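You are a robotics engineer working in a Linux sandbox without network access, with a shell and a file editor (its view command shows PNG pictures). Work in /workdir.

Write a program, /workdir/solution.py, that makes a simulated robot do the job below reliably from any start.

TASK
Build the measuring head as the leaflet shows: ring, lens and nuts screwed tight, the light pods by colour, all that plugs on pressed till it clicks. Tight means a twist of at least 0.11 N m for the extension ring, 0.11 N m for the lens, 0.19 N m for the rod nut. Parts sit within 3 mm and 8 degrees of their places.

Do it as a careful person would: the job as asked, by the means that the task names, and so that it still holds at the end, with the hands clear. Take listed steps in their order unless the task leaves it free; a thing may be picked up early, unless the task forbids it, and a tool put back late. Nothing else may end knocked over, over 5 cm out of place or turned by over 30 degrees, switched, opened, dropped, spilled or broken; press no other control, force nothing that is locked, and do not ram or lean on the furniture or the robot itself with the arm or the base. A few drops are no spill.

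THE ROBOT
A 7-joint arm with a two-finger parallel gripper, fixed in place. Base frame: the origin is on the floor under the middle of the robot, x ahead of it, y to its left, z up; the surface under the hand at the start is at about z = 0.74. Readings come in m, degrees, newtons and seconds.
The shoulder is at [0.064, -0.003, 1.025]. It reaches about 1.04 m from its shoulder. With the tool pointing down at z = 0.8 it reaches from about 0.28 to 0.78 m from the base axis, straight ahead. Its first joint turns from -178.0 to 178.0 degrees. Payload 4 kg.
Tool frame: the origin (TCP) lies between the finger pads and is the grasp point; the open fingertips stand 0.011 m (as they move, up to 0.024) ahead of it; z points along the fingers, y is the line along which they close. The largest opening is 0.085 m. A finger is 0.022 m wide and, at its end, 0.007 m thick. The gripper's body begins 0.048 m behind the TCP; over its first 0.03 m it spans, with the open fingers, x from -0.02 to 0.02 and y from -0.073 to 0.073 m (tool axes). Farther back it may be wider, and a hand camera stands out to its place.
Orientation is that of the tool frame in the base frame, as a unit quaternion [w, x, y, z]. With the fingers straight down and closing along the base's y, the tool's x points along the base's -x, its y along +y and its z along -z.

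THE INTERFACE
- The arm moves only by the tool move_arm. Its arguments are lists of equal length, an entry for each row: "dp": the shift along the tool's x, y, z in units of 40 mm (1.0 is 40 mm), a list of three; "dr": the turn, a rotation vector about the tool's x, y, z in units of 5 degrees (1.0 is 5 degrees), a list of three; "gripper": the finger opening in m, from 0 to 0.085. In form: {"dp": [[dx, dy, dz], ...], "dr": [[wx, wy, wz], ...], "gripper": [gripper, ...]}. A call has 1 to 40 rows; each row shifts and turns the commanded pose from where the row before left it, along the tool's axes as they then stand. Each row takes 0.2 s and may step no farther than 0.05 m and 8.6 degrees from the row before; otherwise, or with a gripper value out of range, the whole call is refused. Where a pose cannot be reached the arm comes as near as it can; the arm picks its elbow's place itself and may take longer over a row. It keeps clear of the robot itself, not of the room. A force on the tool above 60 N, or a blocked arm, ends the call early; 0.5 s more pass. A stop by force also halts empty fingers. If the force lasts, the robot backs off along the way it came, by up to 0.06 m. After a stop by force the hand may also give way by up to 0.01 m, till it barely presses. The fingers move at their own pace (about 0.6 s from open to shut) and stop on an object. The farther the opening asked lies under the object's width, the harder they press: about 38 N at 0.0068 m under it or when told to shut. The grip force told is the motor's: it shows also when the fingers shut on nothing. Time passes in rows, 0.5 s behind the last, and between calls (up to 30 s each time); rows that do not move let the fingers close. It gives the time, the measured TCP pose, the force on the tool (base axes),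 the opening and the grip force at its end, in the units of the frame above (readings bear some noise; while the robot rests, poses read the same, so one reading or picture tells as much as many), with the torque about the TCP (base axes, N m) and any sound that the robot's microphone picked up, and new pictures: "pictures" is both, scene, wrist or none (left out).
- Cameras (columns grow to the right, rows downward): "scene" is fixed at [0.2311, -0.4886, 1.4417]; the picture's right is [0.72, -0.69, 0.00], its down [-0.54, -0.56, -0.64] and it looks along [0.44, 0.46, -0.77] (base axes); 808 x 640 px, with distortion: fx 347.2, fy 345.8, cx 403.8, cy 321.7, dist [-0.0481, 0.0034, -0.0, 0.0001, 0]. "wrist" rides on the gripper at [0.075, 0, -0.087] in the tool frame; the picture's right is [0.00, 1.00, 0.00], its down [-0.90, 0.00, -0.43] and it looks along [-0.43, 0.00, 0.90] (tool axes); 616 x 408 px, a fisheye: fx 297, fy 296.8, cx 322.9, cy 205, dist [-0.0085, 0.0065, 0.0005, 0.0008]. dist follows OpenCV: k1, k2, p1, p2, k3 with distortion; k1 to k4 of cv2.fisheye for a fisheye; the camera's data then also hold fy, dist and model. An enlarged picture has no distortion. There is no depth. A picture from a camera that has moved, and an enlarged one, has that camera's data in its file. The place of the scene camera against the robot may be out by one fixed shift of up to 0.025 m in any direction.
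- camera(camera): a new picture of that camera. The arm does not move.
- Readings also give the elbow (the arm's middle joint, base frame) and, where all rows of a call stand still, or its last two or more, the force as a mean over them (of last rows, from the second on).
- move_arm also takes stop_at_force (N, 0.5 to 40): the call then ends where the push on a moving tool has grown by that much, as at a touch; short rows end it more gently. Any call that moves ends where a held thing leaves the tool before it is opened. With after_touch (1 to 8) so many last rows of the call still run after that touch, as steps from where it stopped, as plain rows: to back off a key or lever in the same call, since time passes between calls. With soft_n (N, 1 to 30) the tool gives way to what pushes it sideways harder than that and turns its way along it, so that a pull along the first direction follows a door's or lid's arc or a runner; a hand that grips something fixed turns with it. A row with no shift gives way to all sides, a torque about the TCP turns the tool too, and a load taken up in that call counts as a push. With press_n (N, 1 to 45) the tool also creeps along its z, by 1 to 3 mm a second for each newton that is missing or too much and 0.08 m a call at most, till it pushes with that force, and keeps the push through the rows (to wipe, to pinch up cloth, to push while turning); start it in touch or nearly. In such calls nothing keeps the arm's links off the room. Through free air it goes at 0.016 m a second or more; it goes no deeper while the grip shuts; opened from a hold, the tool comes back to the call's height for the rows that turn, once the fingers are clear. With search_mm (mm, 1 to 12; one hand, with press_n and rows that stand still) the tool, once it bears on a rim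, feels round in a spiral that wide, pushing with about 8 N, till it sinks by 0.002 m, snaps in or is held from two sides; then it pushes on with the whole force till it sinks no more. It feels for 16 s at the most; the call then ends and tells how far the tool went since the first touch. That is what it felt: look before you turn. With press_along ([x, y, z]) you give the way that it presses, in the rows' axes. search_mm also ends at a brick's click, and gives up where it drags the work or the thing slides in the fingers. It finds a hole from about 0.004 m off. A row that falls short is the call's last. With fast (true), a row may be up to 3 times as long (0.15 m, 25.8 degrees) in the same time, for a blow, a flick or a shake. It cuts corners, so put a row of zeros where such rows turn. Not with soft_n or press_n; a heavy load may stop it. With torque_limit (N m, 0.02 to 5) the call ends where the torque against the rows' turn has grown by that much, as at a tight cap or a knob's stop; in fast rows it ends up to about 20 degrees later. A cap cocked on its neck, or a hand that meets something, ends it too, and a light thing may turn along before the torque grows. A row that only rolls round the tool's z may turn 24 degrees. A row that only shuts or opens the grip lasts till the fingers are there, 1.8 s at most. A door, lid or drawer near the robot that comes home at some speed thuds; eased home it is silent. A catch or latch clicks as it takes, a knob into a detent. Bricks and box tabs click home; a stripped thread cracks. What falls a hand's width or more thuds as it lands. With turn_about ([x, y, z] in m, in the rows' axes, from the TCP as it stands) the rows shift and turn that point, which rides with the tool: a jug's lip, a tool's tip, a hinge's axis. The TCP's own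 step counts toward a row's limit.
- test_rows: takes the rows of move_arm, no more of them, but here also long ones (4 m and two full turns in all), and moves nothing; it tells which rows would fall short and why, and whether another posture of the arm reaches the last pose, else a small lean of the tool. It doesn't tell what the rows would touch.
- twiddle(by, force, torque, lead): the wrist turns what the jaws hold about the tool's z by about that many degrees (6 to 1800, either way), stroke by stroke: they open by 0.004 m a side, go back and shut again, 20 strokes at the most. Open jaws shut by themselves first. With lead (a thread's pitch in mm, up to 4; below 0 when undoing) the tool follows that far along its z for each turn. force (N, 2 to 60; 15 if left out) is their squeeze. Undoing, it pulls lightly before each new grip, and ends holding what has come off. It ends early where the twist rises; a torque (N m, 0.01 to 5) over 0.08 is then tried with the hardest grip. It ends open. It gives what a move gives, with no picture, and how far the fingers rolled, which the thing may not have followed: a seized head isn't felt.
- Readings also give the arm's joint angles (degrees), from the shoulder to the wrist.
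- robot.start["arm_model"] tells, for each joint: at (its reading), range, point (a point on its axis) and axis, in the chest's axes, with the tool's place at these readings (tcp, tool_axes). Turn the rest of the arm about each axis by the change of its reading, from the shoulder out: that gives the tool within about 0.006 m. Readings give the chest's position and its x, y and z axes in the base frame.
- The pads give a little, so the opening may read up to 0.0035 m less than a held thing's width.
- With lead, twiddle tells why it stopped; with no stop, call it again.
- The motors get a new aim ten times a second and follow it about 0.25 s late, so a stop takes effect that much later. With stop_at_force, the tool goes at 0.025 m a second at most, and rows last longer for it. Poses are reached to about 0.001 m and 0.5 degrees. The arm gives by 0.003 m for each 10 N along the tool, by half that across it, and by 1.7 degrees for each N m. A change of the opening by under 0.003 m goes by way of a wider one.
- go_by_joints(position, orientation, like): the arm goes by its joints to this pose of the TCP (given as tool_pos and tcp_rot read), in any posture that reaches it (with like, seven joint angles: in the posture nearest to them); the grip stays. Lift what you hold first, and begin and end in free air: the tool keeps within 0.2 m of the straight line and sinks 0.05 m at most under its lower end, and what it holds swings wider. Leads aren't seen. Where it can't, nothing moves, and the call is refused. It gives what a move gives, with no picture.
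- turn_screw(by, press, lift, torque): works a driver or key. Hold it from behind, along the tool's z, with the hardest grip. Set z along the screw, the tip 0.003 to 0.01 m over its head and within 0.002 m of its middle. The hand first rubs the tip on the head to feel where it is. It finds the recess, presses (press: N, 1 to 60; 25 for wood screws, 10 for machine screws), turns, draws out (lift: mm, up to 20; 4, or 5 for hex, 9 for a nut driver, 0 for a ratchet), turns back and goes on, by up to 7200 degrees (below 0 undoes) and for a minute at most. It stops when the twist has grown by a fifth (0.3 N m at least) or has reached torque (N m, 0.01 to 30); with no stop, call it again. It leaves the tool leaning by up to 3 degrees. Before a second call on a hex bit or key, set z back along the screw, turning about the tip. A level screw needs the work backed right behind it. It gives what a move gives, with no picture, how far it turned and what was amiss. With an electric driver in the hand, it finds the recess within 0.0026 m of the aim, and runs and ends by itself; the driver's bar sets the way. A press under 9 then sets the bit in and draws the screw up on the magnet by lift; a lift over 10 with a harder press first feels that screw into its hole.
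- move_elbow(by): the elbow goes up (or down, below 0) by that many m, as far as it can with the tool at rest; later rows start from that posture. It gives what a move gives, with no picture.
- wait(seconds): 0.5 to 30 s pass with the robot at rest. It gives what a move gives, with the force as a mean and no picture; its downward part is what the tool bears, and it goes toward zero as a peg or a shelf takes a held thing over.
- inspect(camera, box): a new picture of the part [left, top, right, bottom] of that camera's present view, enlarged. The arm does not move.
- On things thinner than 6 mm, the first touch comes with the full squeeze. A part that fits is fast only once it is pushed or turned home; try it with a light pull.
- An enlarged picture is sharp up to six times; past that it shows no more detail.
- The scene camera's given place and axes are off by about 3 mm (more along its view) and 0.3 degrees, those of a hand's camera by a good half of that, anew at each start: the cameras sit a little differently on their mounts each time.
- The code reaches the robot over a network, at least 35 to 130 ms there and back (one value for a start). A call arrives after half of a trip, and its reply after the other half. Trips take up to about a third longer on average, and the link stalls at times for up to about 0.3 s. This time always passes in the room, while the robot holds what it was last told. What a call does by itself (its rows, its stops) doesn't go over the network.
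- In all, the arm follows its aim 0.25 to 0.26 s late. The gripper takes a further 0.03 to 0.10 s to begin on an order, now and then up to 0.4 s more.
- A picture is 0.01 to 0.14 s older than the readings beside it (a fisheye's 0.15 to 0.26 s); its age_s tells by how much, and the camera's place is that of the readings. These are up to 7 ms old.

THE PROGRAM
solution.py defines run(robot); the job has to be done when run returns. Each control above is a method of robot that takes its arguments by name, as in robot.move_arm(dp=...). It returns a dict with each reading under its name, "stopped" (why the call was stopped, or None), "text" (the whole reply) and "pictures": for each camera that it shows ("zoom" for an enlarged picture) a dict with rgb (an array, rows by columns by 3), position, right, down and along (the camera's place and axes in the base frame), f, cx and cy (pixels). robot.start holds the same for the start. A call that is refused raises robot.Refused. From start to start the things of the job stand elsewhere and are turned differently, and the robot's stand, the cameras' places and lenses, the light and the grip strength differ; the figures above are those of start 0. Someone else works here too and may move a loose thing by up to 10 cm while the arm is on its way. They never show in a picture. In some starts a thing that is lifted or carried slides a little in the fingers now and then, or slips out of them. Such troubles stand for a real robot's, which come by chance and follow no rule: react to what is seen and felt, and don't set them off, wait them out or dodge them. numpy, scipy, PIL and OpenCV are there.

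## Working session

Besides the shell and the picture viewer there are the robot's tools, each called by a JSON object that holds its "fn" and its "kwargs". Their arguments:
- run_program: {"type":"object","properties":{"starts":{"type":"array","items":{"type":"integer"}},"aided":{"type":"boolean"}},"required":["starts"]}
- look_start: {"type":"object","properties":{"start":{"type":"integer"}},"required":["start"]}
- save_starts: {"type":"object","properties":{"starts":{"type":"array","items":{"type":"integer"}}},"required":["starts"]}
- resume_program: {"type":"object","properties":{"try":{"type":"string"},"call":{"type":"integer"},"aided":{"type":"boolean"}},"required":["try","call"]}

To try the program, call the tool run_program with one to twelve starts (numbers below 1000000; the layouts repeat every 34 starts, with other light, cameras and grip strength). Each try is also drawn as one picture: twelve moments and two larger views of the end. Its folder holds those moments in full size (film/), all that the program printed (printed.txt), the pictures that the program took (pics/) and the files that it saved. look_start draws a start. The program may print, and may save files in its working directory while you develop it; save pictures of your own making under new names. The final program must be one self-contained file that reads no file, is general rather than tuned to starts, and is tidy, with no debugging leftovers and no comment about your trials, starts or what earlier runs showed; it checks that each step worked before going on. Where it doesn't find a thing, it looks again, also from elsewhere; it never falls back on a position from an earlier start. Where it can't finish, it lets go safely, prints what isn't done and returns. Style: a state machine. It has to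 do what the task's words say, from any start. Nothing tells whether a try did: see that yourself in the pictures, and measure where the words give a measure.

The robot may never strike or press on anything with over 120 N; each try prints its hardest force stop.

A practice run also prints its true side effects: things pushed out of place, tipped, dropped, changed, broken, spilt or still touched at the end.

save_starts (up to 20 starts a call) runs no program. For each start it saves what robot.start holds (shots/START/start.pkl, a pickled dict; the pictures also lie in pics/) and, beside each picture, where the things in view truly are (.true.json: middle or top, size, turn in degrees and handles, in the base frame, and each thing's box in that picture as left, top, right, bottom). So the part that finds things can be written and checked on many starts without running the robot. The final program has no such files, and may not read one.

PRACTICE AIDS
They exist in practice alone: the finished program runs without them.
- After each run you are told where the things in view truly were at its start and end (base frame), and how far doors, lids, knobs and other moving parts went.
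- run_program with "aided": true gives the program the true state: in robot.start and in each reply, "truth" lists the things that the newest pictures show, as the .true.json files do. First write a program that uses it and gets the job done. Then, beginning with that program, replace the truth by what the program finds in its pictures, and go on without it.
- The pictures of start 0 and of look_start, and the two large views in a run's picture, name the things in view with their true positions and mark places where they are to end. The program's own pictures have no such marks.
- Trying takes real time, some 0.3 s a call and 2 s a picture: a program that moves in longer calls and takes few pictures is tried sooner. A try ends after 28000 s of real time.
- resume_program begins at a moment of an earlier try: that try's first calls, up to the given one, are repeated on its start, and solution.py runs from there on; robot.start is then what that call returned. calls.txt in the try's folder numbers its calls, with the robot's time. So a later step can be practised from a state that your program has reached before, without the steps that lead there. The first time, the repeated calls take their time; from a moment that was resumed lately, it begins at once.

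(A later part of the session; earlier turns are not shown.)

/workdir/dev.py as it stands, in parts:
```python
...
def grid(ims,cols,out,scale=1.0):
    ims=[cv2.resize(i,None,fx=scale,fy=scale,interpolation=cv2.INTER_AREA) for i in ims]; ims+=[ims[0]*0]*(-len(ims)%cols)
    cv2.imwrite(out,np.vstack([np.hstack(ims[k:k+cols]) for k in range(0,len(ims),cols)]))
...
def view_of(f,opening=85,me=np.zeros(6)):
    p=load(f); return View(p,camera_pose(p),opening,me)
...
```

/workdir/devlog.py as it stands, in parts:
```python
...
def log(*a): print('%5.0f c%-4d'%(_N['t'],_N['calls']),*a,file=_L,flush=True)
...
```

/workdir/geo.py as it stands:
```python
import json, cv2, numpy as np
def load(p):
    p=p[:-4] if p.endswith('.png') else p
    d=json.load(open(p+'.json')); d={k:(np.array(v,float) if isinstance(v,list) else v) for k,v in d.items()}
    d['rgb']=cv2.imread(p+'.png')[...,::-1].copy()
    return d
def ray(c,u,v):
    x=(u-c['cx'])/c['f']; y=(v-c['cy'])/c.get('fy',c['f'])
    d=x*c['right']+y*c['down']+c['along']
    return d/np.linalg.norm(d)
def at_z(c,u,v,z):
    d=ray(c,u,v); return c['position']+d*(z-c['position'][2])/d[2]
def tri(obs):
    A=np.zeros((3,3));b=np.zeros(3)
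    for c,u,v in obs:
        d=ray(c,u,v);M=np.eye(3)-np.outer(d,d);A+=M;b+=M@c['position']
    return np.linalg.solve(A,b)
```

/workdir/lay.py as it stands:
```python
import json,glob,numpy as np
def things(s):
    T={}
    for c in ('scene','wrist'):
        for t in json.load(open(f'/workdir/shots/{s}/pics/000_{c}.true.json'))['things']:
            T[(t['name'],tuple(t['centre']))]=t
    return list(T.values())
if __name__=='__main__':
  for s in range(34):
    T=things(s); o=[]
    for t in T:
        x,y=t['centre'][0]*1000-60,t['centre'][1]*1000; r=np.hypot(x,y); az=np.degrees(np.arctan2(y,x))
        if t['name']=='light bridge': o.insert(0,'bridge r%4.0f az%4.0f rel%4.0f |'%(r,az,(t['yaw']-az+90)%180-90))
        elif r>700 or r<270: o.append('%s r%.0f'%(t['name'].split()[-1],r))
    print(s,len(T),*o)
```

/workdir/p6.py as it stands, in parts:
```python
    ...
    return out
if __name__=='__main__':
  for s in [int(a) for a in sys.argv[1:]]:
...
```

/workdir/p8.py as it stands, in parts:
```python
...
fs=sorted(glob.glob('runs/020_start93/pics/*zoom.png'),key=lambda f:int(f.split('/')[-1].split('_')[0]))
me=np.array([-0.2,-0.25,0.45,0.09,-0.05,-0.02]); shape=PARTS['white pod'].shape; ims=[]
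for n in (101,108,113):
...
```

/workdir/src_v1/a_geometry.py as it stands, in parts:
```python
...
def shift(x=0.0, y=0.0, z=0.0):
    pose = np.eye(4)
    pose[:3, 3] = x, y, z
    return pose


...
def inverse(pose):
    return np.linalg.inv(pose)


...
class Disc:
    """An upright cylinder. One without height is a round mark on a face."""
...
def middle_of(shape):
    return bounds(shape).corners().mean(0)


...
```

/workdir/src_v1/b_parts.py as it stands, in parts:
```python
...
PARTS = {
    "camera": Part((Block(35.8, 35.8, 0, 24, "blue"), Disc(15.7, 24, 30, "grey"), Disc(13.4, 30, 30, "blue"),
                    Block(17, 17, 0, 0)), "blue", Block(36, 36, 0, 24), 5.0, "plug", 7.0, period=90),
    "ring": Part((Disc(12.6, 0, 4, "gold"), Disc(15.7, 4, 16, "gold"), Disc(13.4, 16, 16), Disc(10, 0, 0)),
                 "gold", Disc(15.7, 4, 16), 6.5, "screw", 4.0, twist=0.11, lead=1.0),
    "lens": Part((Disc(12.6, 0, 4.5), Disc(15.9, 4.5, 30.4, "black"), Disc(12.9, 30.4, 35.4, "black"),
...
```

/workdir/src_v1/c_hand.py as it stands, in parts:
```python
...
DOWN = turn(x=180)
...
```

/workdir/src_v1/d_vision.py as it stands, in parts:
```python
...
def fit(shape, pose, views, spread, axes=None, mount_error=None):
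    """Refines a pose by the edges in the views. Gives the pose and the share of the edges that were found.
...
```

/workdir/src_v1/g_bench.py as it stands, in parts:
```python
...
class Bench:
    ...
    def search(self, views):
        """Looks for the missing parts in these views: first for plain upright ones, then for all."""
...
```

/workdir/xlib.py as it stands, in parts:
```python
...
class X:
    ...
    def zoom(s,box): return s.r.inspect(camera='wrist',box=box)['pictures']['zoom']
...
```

```bash
cd /workdir; cat src/h_plan.py; cat lg.sh; cat dev.py; cat p9.py
```

```text
# ---------------------------------------------------------------- planning grasps and ways

GAP = 4.5  # between each open pad and the part
TILTS = (0, 10, 15, 20, 25, 30, 37, 45, 53, 60)
OFF_CENTRE = (0, 4, 7, 10, 14, 18)  # how far a part in a tight place may sit from the pads' middle


@lru_cache(maxsize=1)
def leaflet_skin():
    """Points round the leaflet, with a margin, and under its side edges, where its stand is."""
    sheet = apply(LEAFLET_LEAN, bounds((LEAFLET,), 7.0).skin(11))
    sides = sheet[np.abs(sheet[:, 0]) > LEAFLET.length / 2]
    return np.vstack([sheet] + [sides - [0, 0, drop] for drop in range(15, 260, 15)])


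class Room:
    """What the hand and its load have to keep clear of."""

    def __init__(self, bench, without=()):
        self.plate = bench.plate
        known = [(shape, pose) for shape, pose in bench.fixtures() if LEAFLET not in shape]
        known += [(t.part.shape, t.pose) for t in bench.loose if t not in without]
        known += [((replace(t.part.body, z0=-70),), t.pose) for t in bench.mounted if t.kind == "bridge"]
        points = np.vstack([apply(bench.leaflet, leaflet_skin())] + [apply(pose, skin_of(shape)) for shape, pose in known])
        self.points = points[points[:, 2] > TABLE + 1.5]

    def clearance(self, shape, pose, most):
        """The distance of a shape from all things and from the wall, up to the most that matters."""
        box = apply(pose, bounds(shape).corners())
        points = self.points[((self.points > box.min(0) - most) & (self.points < box.max(0) + most)).all(1)]
        points = apply(inverse(pose), points)
        wall = WALL - apply(inverse(self.plate) @ pose, corners_of(shape))[:, 1].max()
        return min([most, wall] + [solid.distance(points).min() for solid in solids(shape) if len(points)])

    def is_free(self, tool, carried, margin):
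        """Whether the shapes that go with the tool are well above the table and clear of all things."""
        return all(lowest(shape, tool @ held) > TABLE + 56 + margin and self.clearance(shape, tool @ held, margin) >= margin
                   for shape, held in carried)

    def way_up(self, tool, carried, least=0):
        """Poses from the tool's straight up to where it is free to travel."""
        poses = [tool]
        for lift in range(10, 400, 10):
            if lift > least and self.is_free(poses[-1], carried, 22):
                break
            poses.append(within_reach(shift(z=lift) @ tool))
        return poses

    def route(self, start, goal, carried, extra=0.0):
        """The lowest free way from a station to a pose, both in free air."""
        end = polar(goal)
        for z in [*np.arange(max(start[2], end[2]) + extra, 1110, 30), max(start[2], 1110)]:
            for most in (1000, 620, 500, 400):
                stations = [np.array([at[0], min(at[1], away), z, *at[3:]])
                            for at, away in ((start, 1000), (start, most), (end, most), (end, 1000))]
                if all(self.is_free(pose, carried, 16) for pose in curve(*stations)):
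                    return curve(start, *stations, end)
        return curve(start, *stations, end)

    def hand_cost(self, tool, opening, lift):
        """How awkward a pose is for the hand, which comes down to it from this high. Infinite if it cannot."""
        shape = hand_shape(round(opening))
        if (not reachable(tool) or not reachable(shift(z=lift) @ tool) or lowest(shape[4:], tool) < TABLE + 6
                or self.clearance(shape, tool, 2) < 1.8):
            return np.inf
        return abs(polar(tool)[3]) / 60 - self.clearance(shape, shift(z=6) @ tool, 9)

    def free_spots(self, shape, near, lane=()):
        """Roomy points on the table, some near the robot and some farther out, to set a part down on."""
        grid = apply(self.plate, [[x, y, 0] for x in range(-520, 521, 20) for y in range(-200, 301, 20)])
        away = np.hypot(*(grid - SHOULDER)[:, :2].T)
        space = cKDTree(np.vstack([self.points, *lane])[:, :2]).query(grid[:, :2])[0] - radius_of(shape)
        fine = (away > 340) & (away < 640) & (space > 20) & (over(BENCH, self.plate, grid) < -radius_of(shape) - 45)
        merit = np.minimum(space, 65) - 0.04 * np.linalg.norm(grid - near, axis=1) - 0.1 * np.abs(away - 480)
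        found = []
        for point in grid[fine][np.argsort(-merit[fine])]:
            alike = [other for other in found if (radius(other) > 540) == (radius(point) > 540)]
            if len(alike) < 3 and all(np.linalg.norm(point - other) > 60 for other in alike):
                found.append(point)
        return found


@dataclass
class Grasp:
    """How a thing is taken, and what for: to mount it, or to stand or lay it on the table."""
    thing: Thing
    tool: np.ndarray
    held: np.ndarray  # the part's pose in the tool frame
    width: float
    purpose: str
    lane: tuple = ()  # points to keep away from when it is set down
    tries: int = 0  # how often it has been set onto its seat in this grasp

    @property
    def opening(self):
        return min(self.width + 2 * GAP, WIDEST)


@dataclass
class Drag:
    """How the bridge is drawn nearer, with the shut fingers in its middle hole."""
    thing: Thing
    tool: np.ndarray
    way: np.ndarray
    opening: float = 0.0


@lru_cache(maxsize=2000)
def pad_places(kind, axes, floors):
    """The part's width between the pads and, for each way off centre, its pose in the tool frame with most of the
    pads on it.

    axes is the part's rotation in the tool frame. floors holds pairs of an upward direction (tool x and z) and
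    the height above the part's lowest point that the fingertips keep; the present one comes first."""
    body = PARTS[kind].body
    local = np.eye(4)
    local[:3, :3] = Rotation.from_matrix(np.reshape(axes, (3, 3))).as_matrix()
    local = local @ shift(z=-(body.z0 + body.z1) / 2)
    corners = apply(local, body.corners())
    width = np.ptp(corners[:, 1])
    across = np.cross([0, 1, 0], local[:3, 2])
    half = 3.0 if isinstance(body, Disc) else np.ptp(corners @ across) / 2
    face = np.array([a * across + b * (body.z1 - body.z0) * local[:3, 2]
                     for a in np.linspace(-half, half, int(half / 2) + 4) for b in np.linspace(-0.48, 0.48, 12)])[:, ::2]
    tips = np.stack(np.meshgrid(np.arange(-30, 30.1), np.arange(-30, 30, 0.5)), -1).reshape(-1, 2)
    for up, floor in floors:
        foot = (apply(local, corners_of(PARTS[kind].shape))[:, ::2] @ up).min()
        tips = tips[tips @ up - 11 * abs(up[0]) >= foot + floor - 0.01]
    offsets = face - tips[:, None]
    covered = ramp(np.abs(offsets[..., 0]), 11, 9) * ramp(np.abs(offsets[..., 1] + 18.5), 18.5, 17.5)
    share = covered.mean(1)
    if width > WIDEST - 2 * GAP or share.max(initial=0) < 0.01:
        return width, {}
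    level = np.array([floors[0][0][1], -floors[0][0][0]])
    centre = covered @ face / (covered.sum(1, keepdims=True) + 1e-9)
    merit = np.log(share + 1e-9) - 0.02 * np.abs(centre @ level) - 0.004 * np.abs(centre - tips)[:, 0] - 0.001 * tips[:, 1]
    best, places = merit.argmax(), {}
    for off in (side * size for size in OFF_CENTRE for side in (-1, 1)):
        fits = (np.abs((tips - tips[best]) @ level - off) < 0.6) & (share > 0.55 * share[best])
        if fits.any():
            x, z = tips[fits][merit[fits].argmax()]
            places[off] = shift(-x, 0, fingertip(width) - z) @ local
    return width, places


def grasps(thing, purpose, yaws, tilt, off):
    """The grasps at these yaws, so tilted and so far off centre, that can serve the purpose."""
    part = thing.part
    for yaw in yaws:
        turned = turn(z=yaw) @ DOWN @ turn(y=tilt)
        pose = thing.pose
        if not part.period:
            closing = turned[:3, 1] @ pose[:3, :3]
            pose = pose @ turn(z=np.degrees(np.arctan2(-closing[0], closing[1])))
        axes = turned[:3, :3].T @ pose[:3, :3]
        up, floor = axes[::2, 2], 2.5 if thing.lying else part.floor
        if purpose == "lay":
            up, floor = np.array([up[1], -up[0]]) * np.sign(up[0] + 1e-9), 2.5
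        if -up[1] > np.cos(np.radians(tilt_allowed(part, purpose) + 1)):
            floors = tuple((tuple(np.round(u, 3)), f) for u, f in ((turned[2, :3:2], min(part.floor, 2.5)), (up, floor)))
            width, places = pad_places(thing.kind, tuple(np.round(axes, 3).flat), floors)
            yield from (Grasp(thing, pose @ inverse(places[k]), places[k], width, purpose) for k in {off, -off} & set(places))


def tilt_allowed(part, purpose):
    return 60 if purpose != "mount" else 26 if part.joint == "slide" else 3


def goals_for(part, purpose, seat, spots):
    """The poses in which a part may be put down, in groups by preference."""
    if purpose == "mount":
        return [[seat @ turn(z=yaw) for yaw in range(0, 360, part.period or 15)]]
    if purpose == "stand":
        return [[standing(*spot, yaw) for yaw in range(0, 360, 20)] for spot in spots]
    return [[resting(part.shape, ON_END @ turn(z=spin), azimuth(spot) + side, spot)
             for side in (-90, 90) for spin in range(0, 360, 90)] for spot in spots]


def best_goal(room, grasp, goals):
    """The goal at which the hand has most room, or None."""
    part = grasp.thing.part
    lift = part.entry + 40 if grasp.purpose == "mount" else 90
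    for group in goals:
        tools = [(goal @ inverse(grasp.held), goal) for goal in group]
        costs = [(room.hand_cost(tool, grasp.opening, lift), goal) for tool, goal in tools
                 if tilt_of(tool) < tilt_allowed(part, grasp.purpose) + 2 and abs(tool[2, 1]) < 0.2]
        for cost, goal in sorted(costs, key=lambda pair: pair[0]):
            if np.isfinite(cost) and (grasp.purpose != "lay" or best_grasp(room, Thing(grasp.thing.kind, goal), "stand")):
                return goal
    return None


def best_grasp(room, thing, purpose, goals=None):
    """The plainest grasp that has room, both where the thing is and at one of the goals. Else None."""
    if thing.lying:
        yaws = np.degrees(np.arctan2(thing.pose[1, 2], thing.pose[0, 2])) + np.array([0, 180])
    else:
        yaws = yaw_of(thing.pose if thing.has_yaw else room.plate) + np.arange(0, 360, 90 if thing.has_yaw else 15)
    plainest = 45 if thing.lying == (purpose != "lay") and lean_of(thing.pose) > 45 else 0
    heavy = thing.kind == "bridge" and not plainest
    styles = [(size, off) for size in TILTS for off in OFF_CENTRE
              if not (heavy and size > 25) and not (off and (heavy or purpose == "mount"))]
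    placeable = {}
    for size, off in sorted(styles, key=lambda style: abs(style[0] - plainest) + 2.2 * style[1]):
        options = [(room.hand_cost(grasp.tool, grasp.opening, 90), grasp)
                   for tilt in {size, -size} for grasp in grasps(thing, purpose, yaws, tilt, off)]
        for cost, grasp in sorted(options, key=lambda pair: pair[0]):
            key = np.round(grasp.held, 2).tobytes()
            if np.isfinite(cost) and key not in placeable:
                placeable[key] = goals is None or best_goal(room, grasp, goals) is not None
            if np.isfinite(cost) and placeable[key]:
                return grasp
    return None


def plan_aside(bench, things, lane=()):
    """A grasp that brings the first possible of these things to a free spot: upright, or else a step nearer to that."""
    for thing in things:
        room = Room(bench, [thing])
        spots = room.free_spots(thing.part.shape, thing.middle, lane)
        for purpose in ("stand", "lay") if lean_of(thing.pose) > 45 else ("stand",):
            grasp = best_grasp(room, thing, purpose, goals_for(thing.part, purpose, None, spots))
            if grasp:
                return replace(grasp, lane=lane)
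    return None


def neighbours(bench, shape, pose, within, but=()):
    """The loose things near a shape, the nearest first."""
    def distance(thing):
        return bounds(shape).distance(apply(inverse(pose) @ thing.pose, skin_of(thing.part.shape))).min()
    return sorted((thing for thing in bench.loose if thing not in but and distance(thing) < within), key=distance)


def plan_drag(bench, bridge):
    """Draws the bridge to where it can be taken, along the best lane; first clears that lane."""
    shape, fixed, lanes = bridge.part.shape, Room(bench, bench.loose), []
    least = fixed.clearance(shape, bridge.pose, 10) - 0.5
    for angle in azimuth(bridge.middle) + np.arange(-60, 61, 15):
        poses = [bridge.pose]
        while len(poses) < 24:
            poses.append(shift(*-15 * heading(angle)) @ poses[-1])
            if fixed.clearance(shape, poses[-1], 10) < least or not bench.admits(apply(poses[-1], corners_of(shape))).all():
                break
            if len(poses) > 3 and best_grasp(fixed, Thing("bridge", poses[-3]), "mount"):
                blockers = [t for t in bench.loose if any(t in neighbours(bench, shape, p, 10, [bridge]) for p in poses[1:])]
                lanes.append((len(blockers) + len(poses) / 20, angle, poses, blockers))
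                break
    for _, angle, poses, blockers in sorted(lanes, key=lambda lane: lane[0]):
        way = (poses[-1] - poses[0])[:3, 3] - 9 * heading(angle)
        if blockers:
            task = plan_aside(bench, blockers, tuple(apply(pose, skin_of(shape)) for pose in poses))
        else:
            room, low = Room(bench, [bridge]), shift(*bridge.pose[:3, 3] - 3 * heading(angle) + [0, 0, 2.5])
            tools = [low @ turn(z=angle) @ DOWN @ turn(y=tilt) @ shift(11, 0, -fingertip(0)) for tilt in TILTS[:-1]]
            task = next((Drag(bridge, tool, way) for tool in tools
                         if all(np.isfinite(room.hand_cost(shift(*k * way) @ tool, 0, 70)) for k in (0, 0.5, 1))), None)
        if task:
            return task
    return None


def next_task(bench, kind, seat):
    """What to take hold of next to get a part of this kind onto its seat. None if nothing helps."""
    part = PARTS[kind]
    things = sorted((thing for thing in bench.loose if thing.kind == kind), key=lambda thing: gap(thing.pose, seat))
    strays = [t for t in bench.loose if t not in things[:1] and over(PLATE_SLAB[0], bench.plate, t.middle) < 0]
    task = plan_aside(bench, strays) if things else None
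    for thing in things:
        task = task or best_grasp(Room(bench, [thing]), thing, "mount", goals_for(part, "mount", seat, ()))
    if task or not things:
        return task
    if not best_grasp(Room(bench, things[:1]), Thing(kind, seat), "mount"):
        return plan_aside(bench, neighbours(bench, part.shape, seat, 120))
    task = plan_aside(bench, things)
    if not task and kind == "bridge" and not best_grasp(Room(bench, bench.loose), things[0], "mount"):
        task = plan_drag(bench, things[0])
    return task or plan_aside(bench, neighbours(bench, part.shape, things[0].pose, 120, things[:1]))
# compact log view
sed -e 's/np.float64//g' -e "s/'stopped in row [0-9]*': .*//" -e 's/  */ /g' -e "s/'by': 1800, 'force': 15, //" -e 's/move_arm //' -e 's/the twist at the wrist rose to the torque asked for/TIGHT/' -e "s/'press_n': /p/" "$1" | grep -v -E "CHOOSE|APPROACH|CARRY|CHECK|SCREW|p1.5" | cut -c1-${2:-190}
import glob, json, pickle, sys, time
exec(''.join(open(f).read() for f in sorted(glob.glob('/workdir/src/[a-z]_*.py'))))
from geo import load
np.set_printoptions(suppress=True,precision=2,linewidth=170)
def overlay(view,things,gamma=0.7,count=30):
    im=(255*(view.rgb[...,::-1]/255.)**gamma).astype(np.uint8).copy()
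    for shape,pose in things:
        P,_=visible_edges(shape,pose,view,count)
        for p in view.project(apply(pose,P)): cv2.circle(im,(int(p[0]*16),int(p[1]*16)),18,(255,0,255),-1,cv2.LINE_AA,4)
    return im
def grid(ims,cols,out,scale=1.0):
    ims=[cv2.resize(i,None,fx=scale,fy=scale,interpolation=cv2.INTER_AREA) for i in ims]; ims+=[ims[0]*0]*(-len(ims)%cols)
    cv2.imwrite(out,np.vstack([np.hstack(ims[k:k+cols]) for k in range(0,len(ims),cols)]))
from lay import things as lay_things
NAMES={'camera':'camera','extension ring':'ring','lens':'lens','filter':'filter','line laser':'laser','light driver':'driver','spacer tube':'tube','rod nut':'nut','light pod':'pod','light bridge':'bridge'}
def view_of(f,opening=85,me=np.zeros(6)):
    p=load(f); return View(p,camera_pose(p),opening,me)
def views_of(d): return [view_of(f) for f in sorted(glob.glob(d+'/pics/*zoom.png'))]
def truth_of(s):
    return [(NAMES[t['name']],standing(1000*t['centre'][0],1000*t['centre'][1],1000*t['foot_top_z'][0],t['yaw']),t['tilt']) for t in lay_things(s%34)]
SURV=[34,35,39,42,45,48,51,55,58,63,65]
from dev import *
import re,collections
def arr(s): return np.array([float(x) for x in s.replace(',',' ').split()])
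D=collections.defaultdict(list)
for run in ('020_start68','020_start89','020_start93','020_start70'):
    fs=sorted(glob.glob(f'runs/{run}/pics/*zoom.png'),key=lambda f:int(f.split('/')[-1].split('_')[0])); L=open(f'runs/{run}/log.txt').read().split('\n')
    for l in L:
        if 'calibrate' in l: me=arr(re.findall(r'array\(\[(.*?)\]',l)[-1])
        m=re.search(r'GRASP (.*?) (mount|stand|lay) .*tilt(\d+)',l)
        if m: kind,tilt=m.group(1),int(m.group(3))
        m=re.search(r'measure_held pic(\d+) middle \[(.*?)\] change \[(.*?)\]',l)
        if m and tilt==0 and not PARTS[kind].period:
            mid,ch=arr(m.group(2)),arr(m.group(3)); P=PARTS[kind]
            if np.abs(ch).max()>1.5 and 'pod' not in kind: continue
            v=view_of(fs[int(m.group(1))-1],2*P.body.r,me); held=shift(*(mid-ch))@DOWN@shift(*-middle_of(P.shape))
            pose,sh=fit(P.shape,v.tool@held,[v],[0.7,0.7,0,0,0,0],v.tool)
            D['pod' if 'pod' in kind else kind].append((v,pose,P.shape))
ims=[]; tiles=[]
for kind,items in D.items():
    shape=items[0][2]; R=bounds(shape).length/2+1; H=bounds(shape).z1+3
    rs=np.arange(1,R,0.05); zs=np.arange(-1,H,0.1); acc=np.zeros((len(zs),len(rs)))
    for v,pose,_ in items:
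        eye=apply(inverse(pose),v.eye); a0=np.arctan2(eye[1],eye[0]); sl=v.slopes(1.0)
        for i,z in enumerate(zs):
            top=z>bounds(shape).z1-4.5
            a=a0+(np.linspace(-np.pi,np.pi,40,endpoint=False) if top else np.linspace(-1.3,1.3,24))
            pts=np.stack([rs[:,None]*np.cos(a),rs[:,None]*np.sin(a),z+0*rs[:,None]*a],-1); ways=np.broadcast_to(np.stack([-np.sin(a),np.cos(a),0*a],-1),pts.shape)
            w=apply(pose,pts); n=normals(v,w,ways@pose[:3,:3].T); g=lookup(sl,v.project(w))
            sq=g[...,0]*n[...,0]**2+2*g[...,1]*n.prod(-1)+g[...,2]*n[...,1]**2; st=np.sqrt(np.maximum(sq,0)); acc[i]+=((sq/(g[...,0]+g[...,2]+1e-3))**4*st/(st+0.5)).mean(1)/len(items)
    pk=np.argwhere((acc==cv2.dilate(acc,np.ones((9,11))))&(acc>0.33))
    print(kind,len(items),sorted([(round(zs[i],1),round(rs[j],2),round(acc[i,j],2)) for i,j in pk],key=lambda t:-t[2])[:12].__repr__().replace('np.float64',''))
    v,pose,_=items[-1]; tiles.append(overlay(v,[(shape,pose)],count=20)[70:546,70:546])
grid(tiles,4,'v/a.png',0.85)
```

```bash
cd /workdir; cat > p10.py <<'EOF'
from dev import *
import re,collections
def arr(s): return np.array([float(x) for x in s.replace(',',' ').split()])
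def held_items(runs):
    D=collections.defaultdict(list)
    for run in runs:
        fs=sorted(glob.glob(f'runs/{run}/pics/*zoom.png'),key=lambda f:int(f.split('/')[-1].split('_')[0])); L=open(f'runs/{run}/log.txt').read().split('\n')
        for l in L:
            if 'calibrate' in l: me=arr(re.findall(r'array\(\[(.*?)\]',l)[-1])
            m=re.search(r'GRASP (.*?) (mount|stand|lay) .*tilt(\d+)',l)
            if m: kind,tilt=m.group(1),int(m.group(3))
            m=re.search(r'measure_held pic(\d+) middle \[(.*?)\] change \[(.*?)\]',l)
            if m and tilt==0 and not PARTS[kind].period:
                mid,ch=arr(m.group(2)),arr(m.group(3)); P=PARTS[kind]
                if np.abs(ch).max()>1.5 and 'pod' not in kind: continue
                v=view_of(fs[int(m.group(1))-1],2*P.body.r,me); held=shift(*(mid-ch))@DOWN@shift(*-middle_of(P.shape))
                pose,sh=fit(P.shape,v.tool@held,[v],[0.7,0.7,0,0,0,0],v.tool)
                D[kind].append((v,pose,P.shape,sh))
    return D
if __name__=='__main__':
    D=held_items(('020_start68','020_start89','020_start93','020_start70'))
    tiles=[]
    for k in ('white pod','red pod','nut','lens','laser','ring'):
        v,pose,shape,sh=D[k][-1]
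        tiles.append((255*(v.rgb[...,::-1]/255.)**0.6).astype(np.uint8)[108:508,108:508].copy())
        print(k,[round(i[3],2) for i in D[k]])
    grid(tiles,3,'v/a.png',1.2)
EOF
OMP_NUM_THREADS=1 timeout 300 python p10.py
```

```text
white pod [0.61, 0.82, 0.69, 0.72, 0.7, 0.65, 0.66]
red pod [0.53, 0.82, 0.51, 0.61, 0.56]
nut [0.79, 0.77, 0.69, 0.79, 0.74, 0.74, 0.74]
lens [0.69, 0.73, 0.58]
laser [0.57, 0.63, 0.67, 0.63, 0.59, 0.62]
ring [0.78, 0.83, 0.79, 0.79]
```

View /workdir/v/a.png

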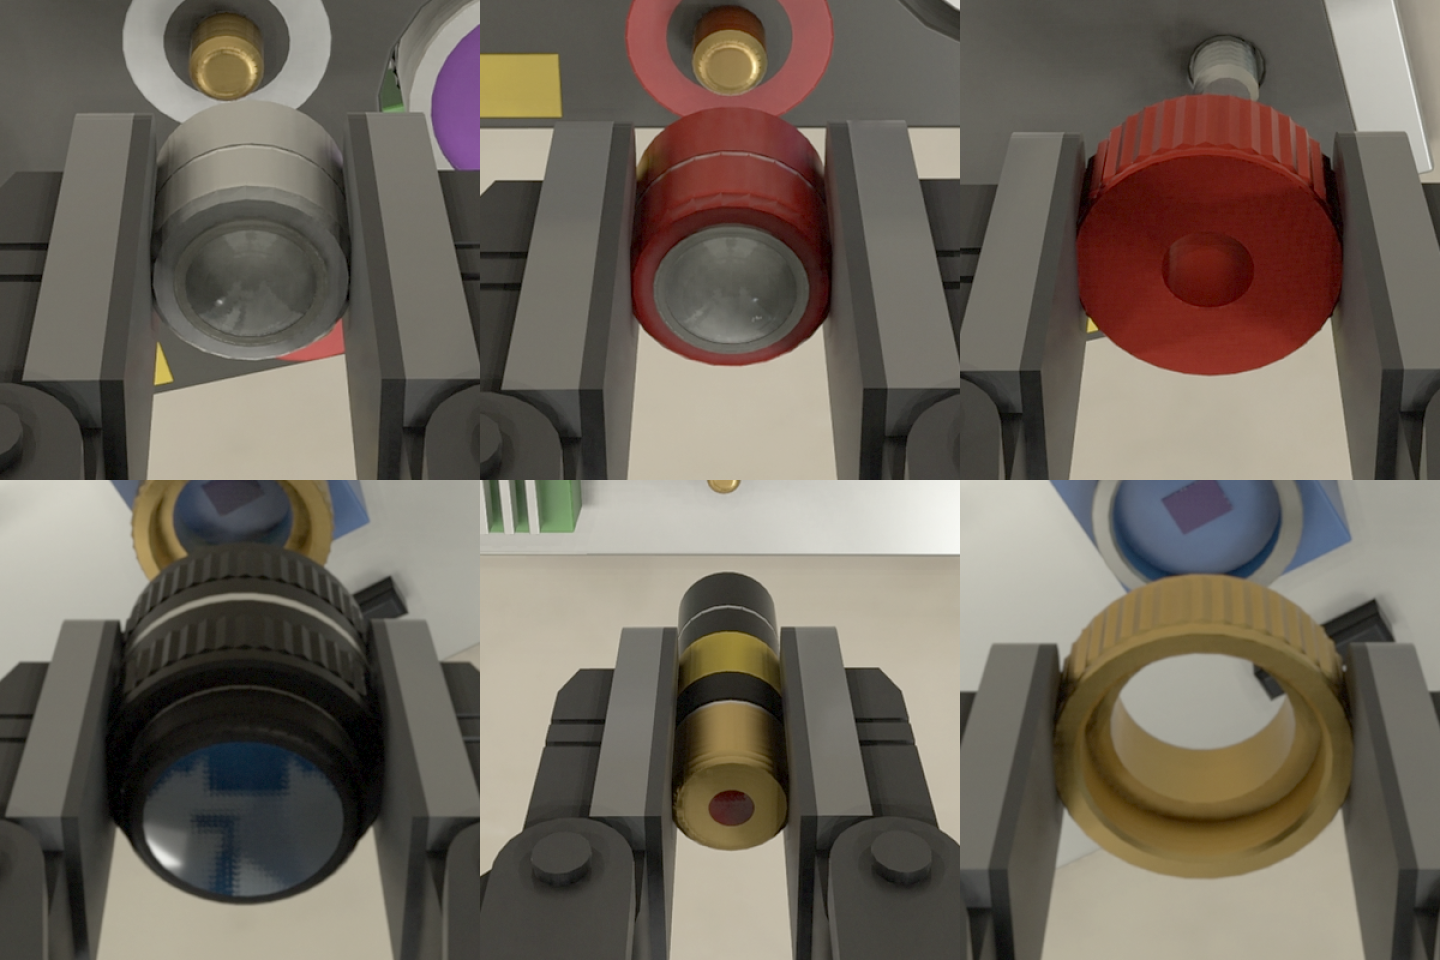

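```bash
cd /workdir; cat > p11.py <<'EOF'
from dev import *
from p10 import *
# all measure_resting views of nuts
tiles=[]
for run in ('020_start68','020_start89','020_start93'):
    fs=sorted(glob.glob(f'runs/{run}/pics/*zoom.png'),key=lambda f:int(f.split('/')[-1].split('_')[0])); L=open(f'runs/{run}/log.txt').read().split('\n')
    for l in L:
        m=re.search(r'measure_resting pic(\d+) (nut|lens)',l)
        if m:
            im=cv2.imread(fs[int(m.group(1))-1]); tiles.append((255*(im/255.)**0.6).astype(np.uint8)[108:508,108:508]); print(l[:150])
grid(tiles[:8],4,'v/a.png',0.9)
EOF
OMP_NUM_THREADS=1 timeout 300 python p11.py
```

```text
  239 c83       measure_resting pic30 lens moved [-0.21 -0.54] share 0.77 TRUE-EST [ 0.1  0.4 -0.5] tilt 0 yaw 175.0
  574 c255      measure_resting pic70 nut moved [-0.81 -0.5 ] share 0.81 TRUE-EST [ 0.9 -0.4 -0.2] tilt 0 yaw 161.0
  772 c276      measure_resting pic75 nut moved [-0.81  0.13] share 0.76 TRUE-EST [ 0.9 -0.3 -0.2] tilt 0 yaw -102.0
  222 c72       measure_resting pic30 lens moved [ 0.26 -0.71] share 0.81 TRUE-EST [-0.9 -0.5 -0.5] tilt 0 yaw 98.0
  644 c302      measure_resting pic87 nut moved [-0.15 -0.34] share 0.71 TRUE-EST [ 0.2  0.6 -0.2] tilt 0 yaw 51.0
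  854 c327      measure_resting pic92 nut moved [-0.23  0.07] share 0.75 TRUE-EST [-0.8 -0.  -0.2] tilt 0 yaw 7.0
  883 c347      measure_resting pic99 nut moved [-0.14 -0.15] share 0.73 TRUE-EST [-0.2  0.4 -0.2] tilt 0 yaw -29.0
  226 c82       measure_resting pic30 lens moved [ 0.06 -0.28] share 0.86 TRUE-EST [ 0.3  0.2 -0.5] tilt 0 yaw 176.0
  546 c244      measure_resting pic70 nut moved [-0.59 -0.19] share 0.79 TRUE-EST [ 0.1  0.9 -0.2] tilt 0 yaw -169.0
  575 c264      measure_resting pic75 nut moved [ 0.02 -0.35] share 0.77 TRUE-EST [-0.1  0.2 -0.2] tilt 0 yaw -168.0
  664 c316      measure_resting pic89 nut moved [-0.07 -0.06] share 0.79 TRUE-EST [ 0.4  0.6 -0.2] tilt 0 yaw -157.0
  866 c333      measure_resting pic94 nut moved [-0.58 -0.42] share 0.65 TRUE-EST [ 0.8  1.  -0.2] tilt 0 yaw -164.0
```

View /workdir/v/a.png

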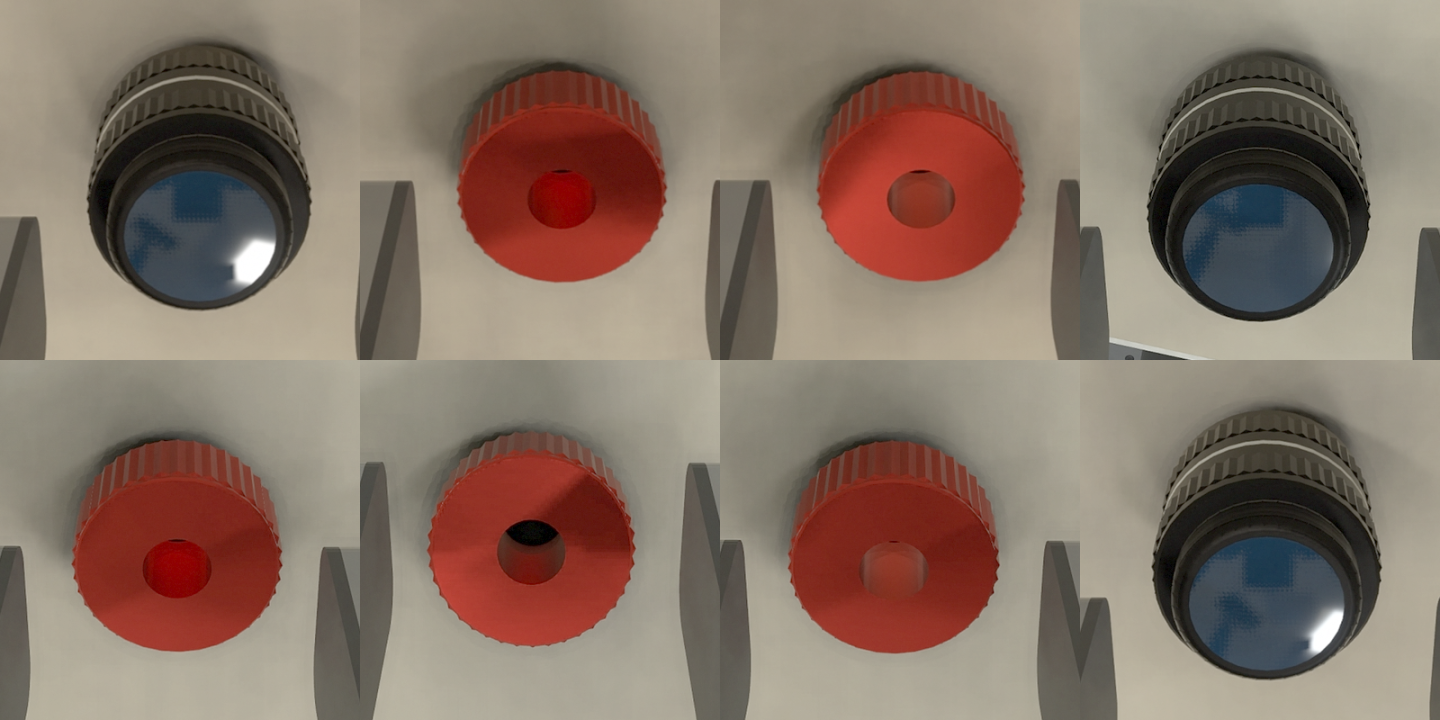

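```bash
cd /workdir; cat > p12.py <<'EOF'
from dev import *
from p10 import *
D=held_items(('020_start68','020_start89','020_start93','020_start70'))
pods=[i for k in D if 'pod' in k for i in D[k]]
def ev(items,shape):
    r=[fit(shape,pose,[v],[0.7,0.3,0.7,0.4,1,0.4],v.tool) for v,pose,_,_ in items]
    d=np.array([(inverse(v.tool)@p)[:3,3]-(inverse(v.tool)@pose)[:3,3] for (p,_),(v,pose,_,_) in zip(r,items)])
    return 'share %.3f min %.2f'%(np.mean([s for _,s in r]),min(s for _,s in r)),d.mean(0),d.std(0)
c='red'
print('pod old',*ev(pods,PARTS['red pod'].shape))
for name,sh in {
 'a':(Disc(8.9,0,8,c),Disc(8.9,8,14,c),Disc(8.3,14,15.2,c),Disc(6.5,15.5,15.5),Disc(5.5,15.5,15.5),Disc(3.5,0,0)),
 'b':(Disc(8.9,0,8,c),Disc(8.9,8,14.2,c),Disc(6.5,15.5,15.5),Disc(5.5,15.5,15.5),Disc(3.5,0,0)),
 'c':(Disc(8.9,0,8,c),Disc(8.9,8,14.5,c),Disc(6.5,15.5,15.5),Disc(5.5,15.5,15.5),Disc(3.5,0,0)),
 'd':(Disc(8.9,0,8,c),Disc(8.75,8,14.6,c),Disc(6.5,15.5,15.5),Disc(5.5,15.5,15.5),Disc(3.5,0,0)),
 'e':(Disc(8.9,0,8,c),Disc(8.8,8,14.2,c),Disc(6.5,15.5,15.5),Disc(3.5,0,0)),
 }.items(): print('pod',name,*ev(pods,sh))
print('nut old',*ev(D['nut'],PARTS['nut'].shape))
for z in (2,2.5,3,3.5): print('nut',z,*ev(D['nut'],(Disc(8,0,z,c),Disc(12.75,z,14.5,c),Disc(4.4,14.5,14.5),Disc(4.35,0,0))))
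print('lens old',*ev(D['lens'],PARTS['lens'].shape))
b='black'
for name,sh in {
 'a':(Disc(12.6,0,4.5),Disc(15.9,4.5,16.8,b),Disc(15.9,16.8,18.1),Disc(15.9,18.1,30.4,b),Disc(12.9,30.4,35.4,b),Disc(10.5,37,37)),
 'b':(Disc(12.6,0,4.5),Disc(15.9,4.5,16.9,b),Disc(15.9,18,30.4,b),Disc(12.9,30.4,35.4,b),Disc(10.5,37,37)),
 'c':(Disc(12.6,0,4.5),Disc(15.9,4.5,30.4,b),Disc(15.9,16.8,18.1),Disc(12.9,30.4,35.4,b),Disc(10.5,37,37)),
 'd':(Disc(12.6,0,4.5),Disc(15.9,4.5,30.4,b),Disc(15.9,16.8,18.1),Disc(12.9,30.4,36,b),Disc(10.5,37,37)),
 'e':(Disc(12.6,0,4.5),Disc(15.9,4.5,30.0,b),Disc(15.9,16.8,18.1),Disc(12.9,30.0,35.4,b),Disc(10.5,37,37)),
 'f':(Disc(12.6,0,4.5),Disc(15.9,4.5,29.5,b),Disc(15.9,16.8,18.1),Disc(12.9,29.5,35.4,b),Disc(10.5,37,37)),
 }.items(): print('lens',name,*ev(D['lens'],sh))
print('laser old',*ev(D['laser'],PARTS['laser'].shape))
g='gold'
for name,sh in {
 'a':(Disc(6.9,0,16,b),Disc(6.9,10.5,10.5),Disc(6.9,16,25,g),Disc(6.9,25,31,b),Disc(6.9,31,40.5,g),Disc(6.05,41.6,41.6,g),Disc(2.5,41.6,41.6)),
 'b':(Disc(6.9,0,16,b),Disc(6.9,16,25,g),Disc(6.9,25,31,b),Disc(6.9,31,40.5,g),Disc(6.05,41.6,41.6,g),Disc(2.5,41.6,41.6)),
 'c':(Disc(6.9,0,16,b),Disc(6.9,10.5,10.5),Disc(6.9,16,25,g),Disc(6.9,25,31,b),Disc(6.9,31,40.5,g),Disc(2.5,41.6,41.6)),
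 'd':(Disc(6.9,0,16,b),Disc(6.9,10.5,10.5),Disc(6.9,16,25,g),Disc(6.9,25,31,b),Disc(6.7,31,41,g),Disc(2.5,41.6,41.6)),
 }.items(): print('laser',name,*ev(D['laser'],sh))
EOF
OMP_NUM_THREADS=1 timeout 500 python p12.py
```

```text
pod old share 0.719 min 0.55 [ 0.12  0.   -0.28] [0.2  0.03 0.3 ]
pod a share 0.789 min 0.51 [ 0.11 -0.01 -0.1 ] [0.18 0.05 0.34]
pod b share 0.864 min 0.53 [ 0.09 -0.02 -0.08] [0.19 0.06 0.35]
pod c share 0.830 min 0.53 [ 0.04 -0.01  0.09] [0.17 0.06 0.23]
pod d share 0.826 min 0.51 [ 0.04 -0.01  0.06] [0.13 0.06 0.27]
pod e share 0.823 min 0.56 [ 0.06  0.01 -0.13] [0.2  0.1  0.29]
nut old share 0.761 min 0.73 [ 0.04  0.01 -0.1 ] [0.05 0.02 0.08]
nut 2 share 0.797 min 0.77 [-0.03  0.03 -0.01] [0.04 0.03 0.07]
nut 2.5 share 0.830 min 0.79 [-0.09  0.02  0.04] [0.05 0.04 0.07]
nut 3 share 0.888 min 0.85 [ 0.05  0.03 -0.07] [0.07 0.03 0.07]
nut 3.5 share 0.846 min 0.77 [ 0.25  0.02 -0.25] [0.03 0.03 0.05]
lens old share 0.704 min 0.65 [ 0.08  0.06 -0.03] [0.15 0.02 0.08]
lens a share 0.787 min 0.71 [ 0.03  0.07 -0.03] [0.23 0.03 0.1 ]
lens b share 0.747 min 0.67 [ 0.06  0.05 -0.03] [0.21 0.01 0.1 ]
lens c share 0.750 min 0.69 [ 0.04  0.06 -0.02] [0.21 0.02 0.09]
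lens d share 0.732 min 0.71 [ 0.04  0.06 -0.01] [0.19 0.02 0.08]
lens e share 0.692 min 0.64 [ 0.09  0.04 -0.11] [0.2  0.02 0.08]
lens f share 0.592 min 0.55 [ 0.02  0.05 -0.01] [0.2  0.01 0.11]
laser old share 0.673 min 0.65 [ 0.11 -0.03  0.16] [0.16 0.14 0.14]
laser a share 0.828 min 0.80 [ 0.1  -0.05  0.17] [0.22 0.16 0.18]
laser b share 0.832 min 0.78 [ 0.03 -0.01  0.16] [0.21 0.11 0.16]
laser c share 0.832 min 0.79 [ 0.13 -0.05  0.21] [0.2  0.17 0.16]
laser d share 0.863 min 0.84 [ 0.12 -0.07  0.27] [0.21 0.19 0.17]
```

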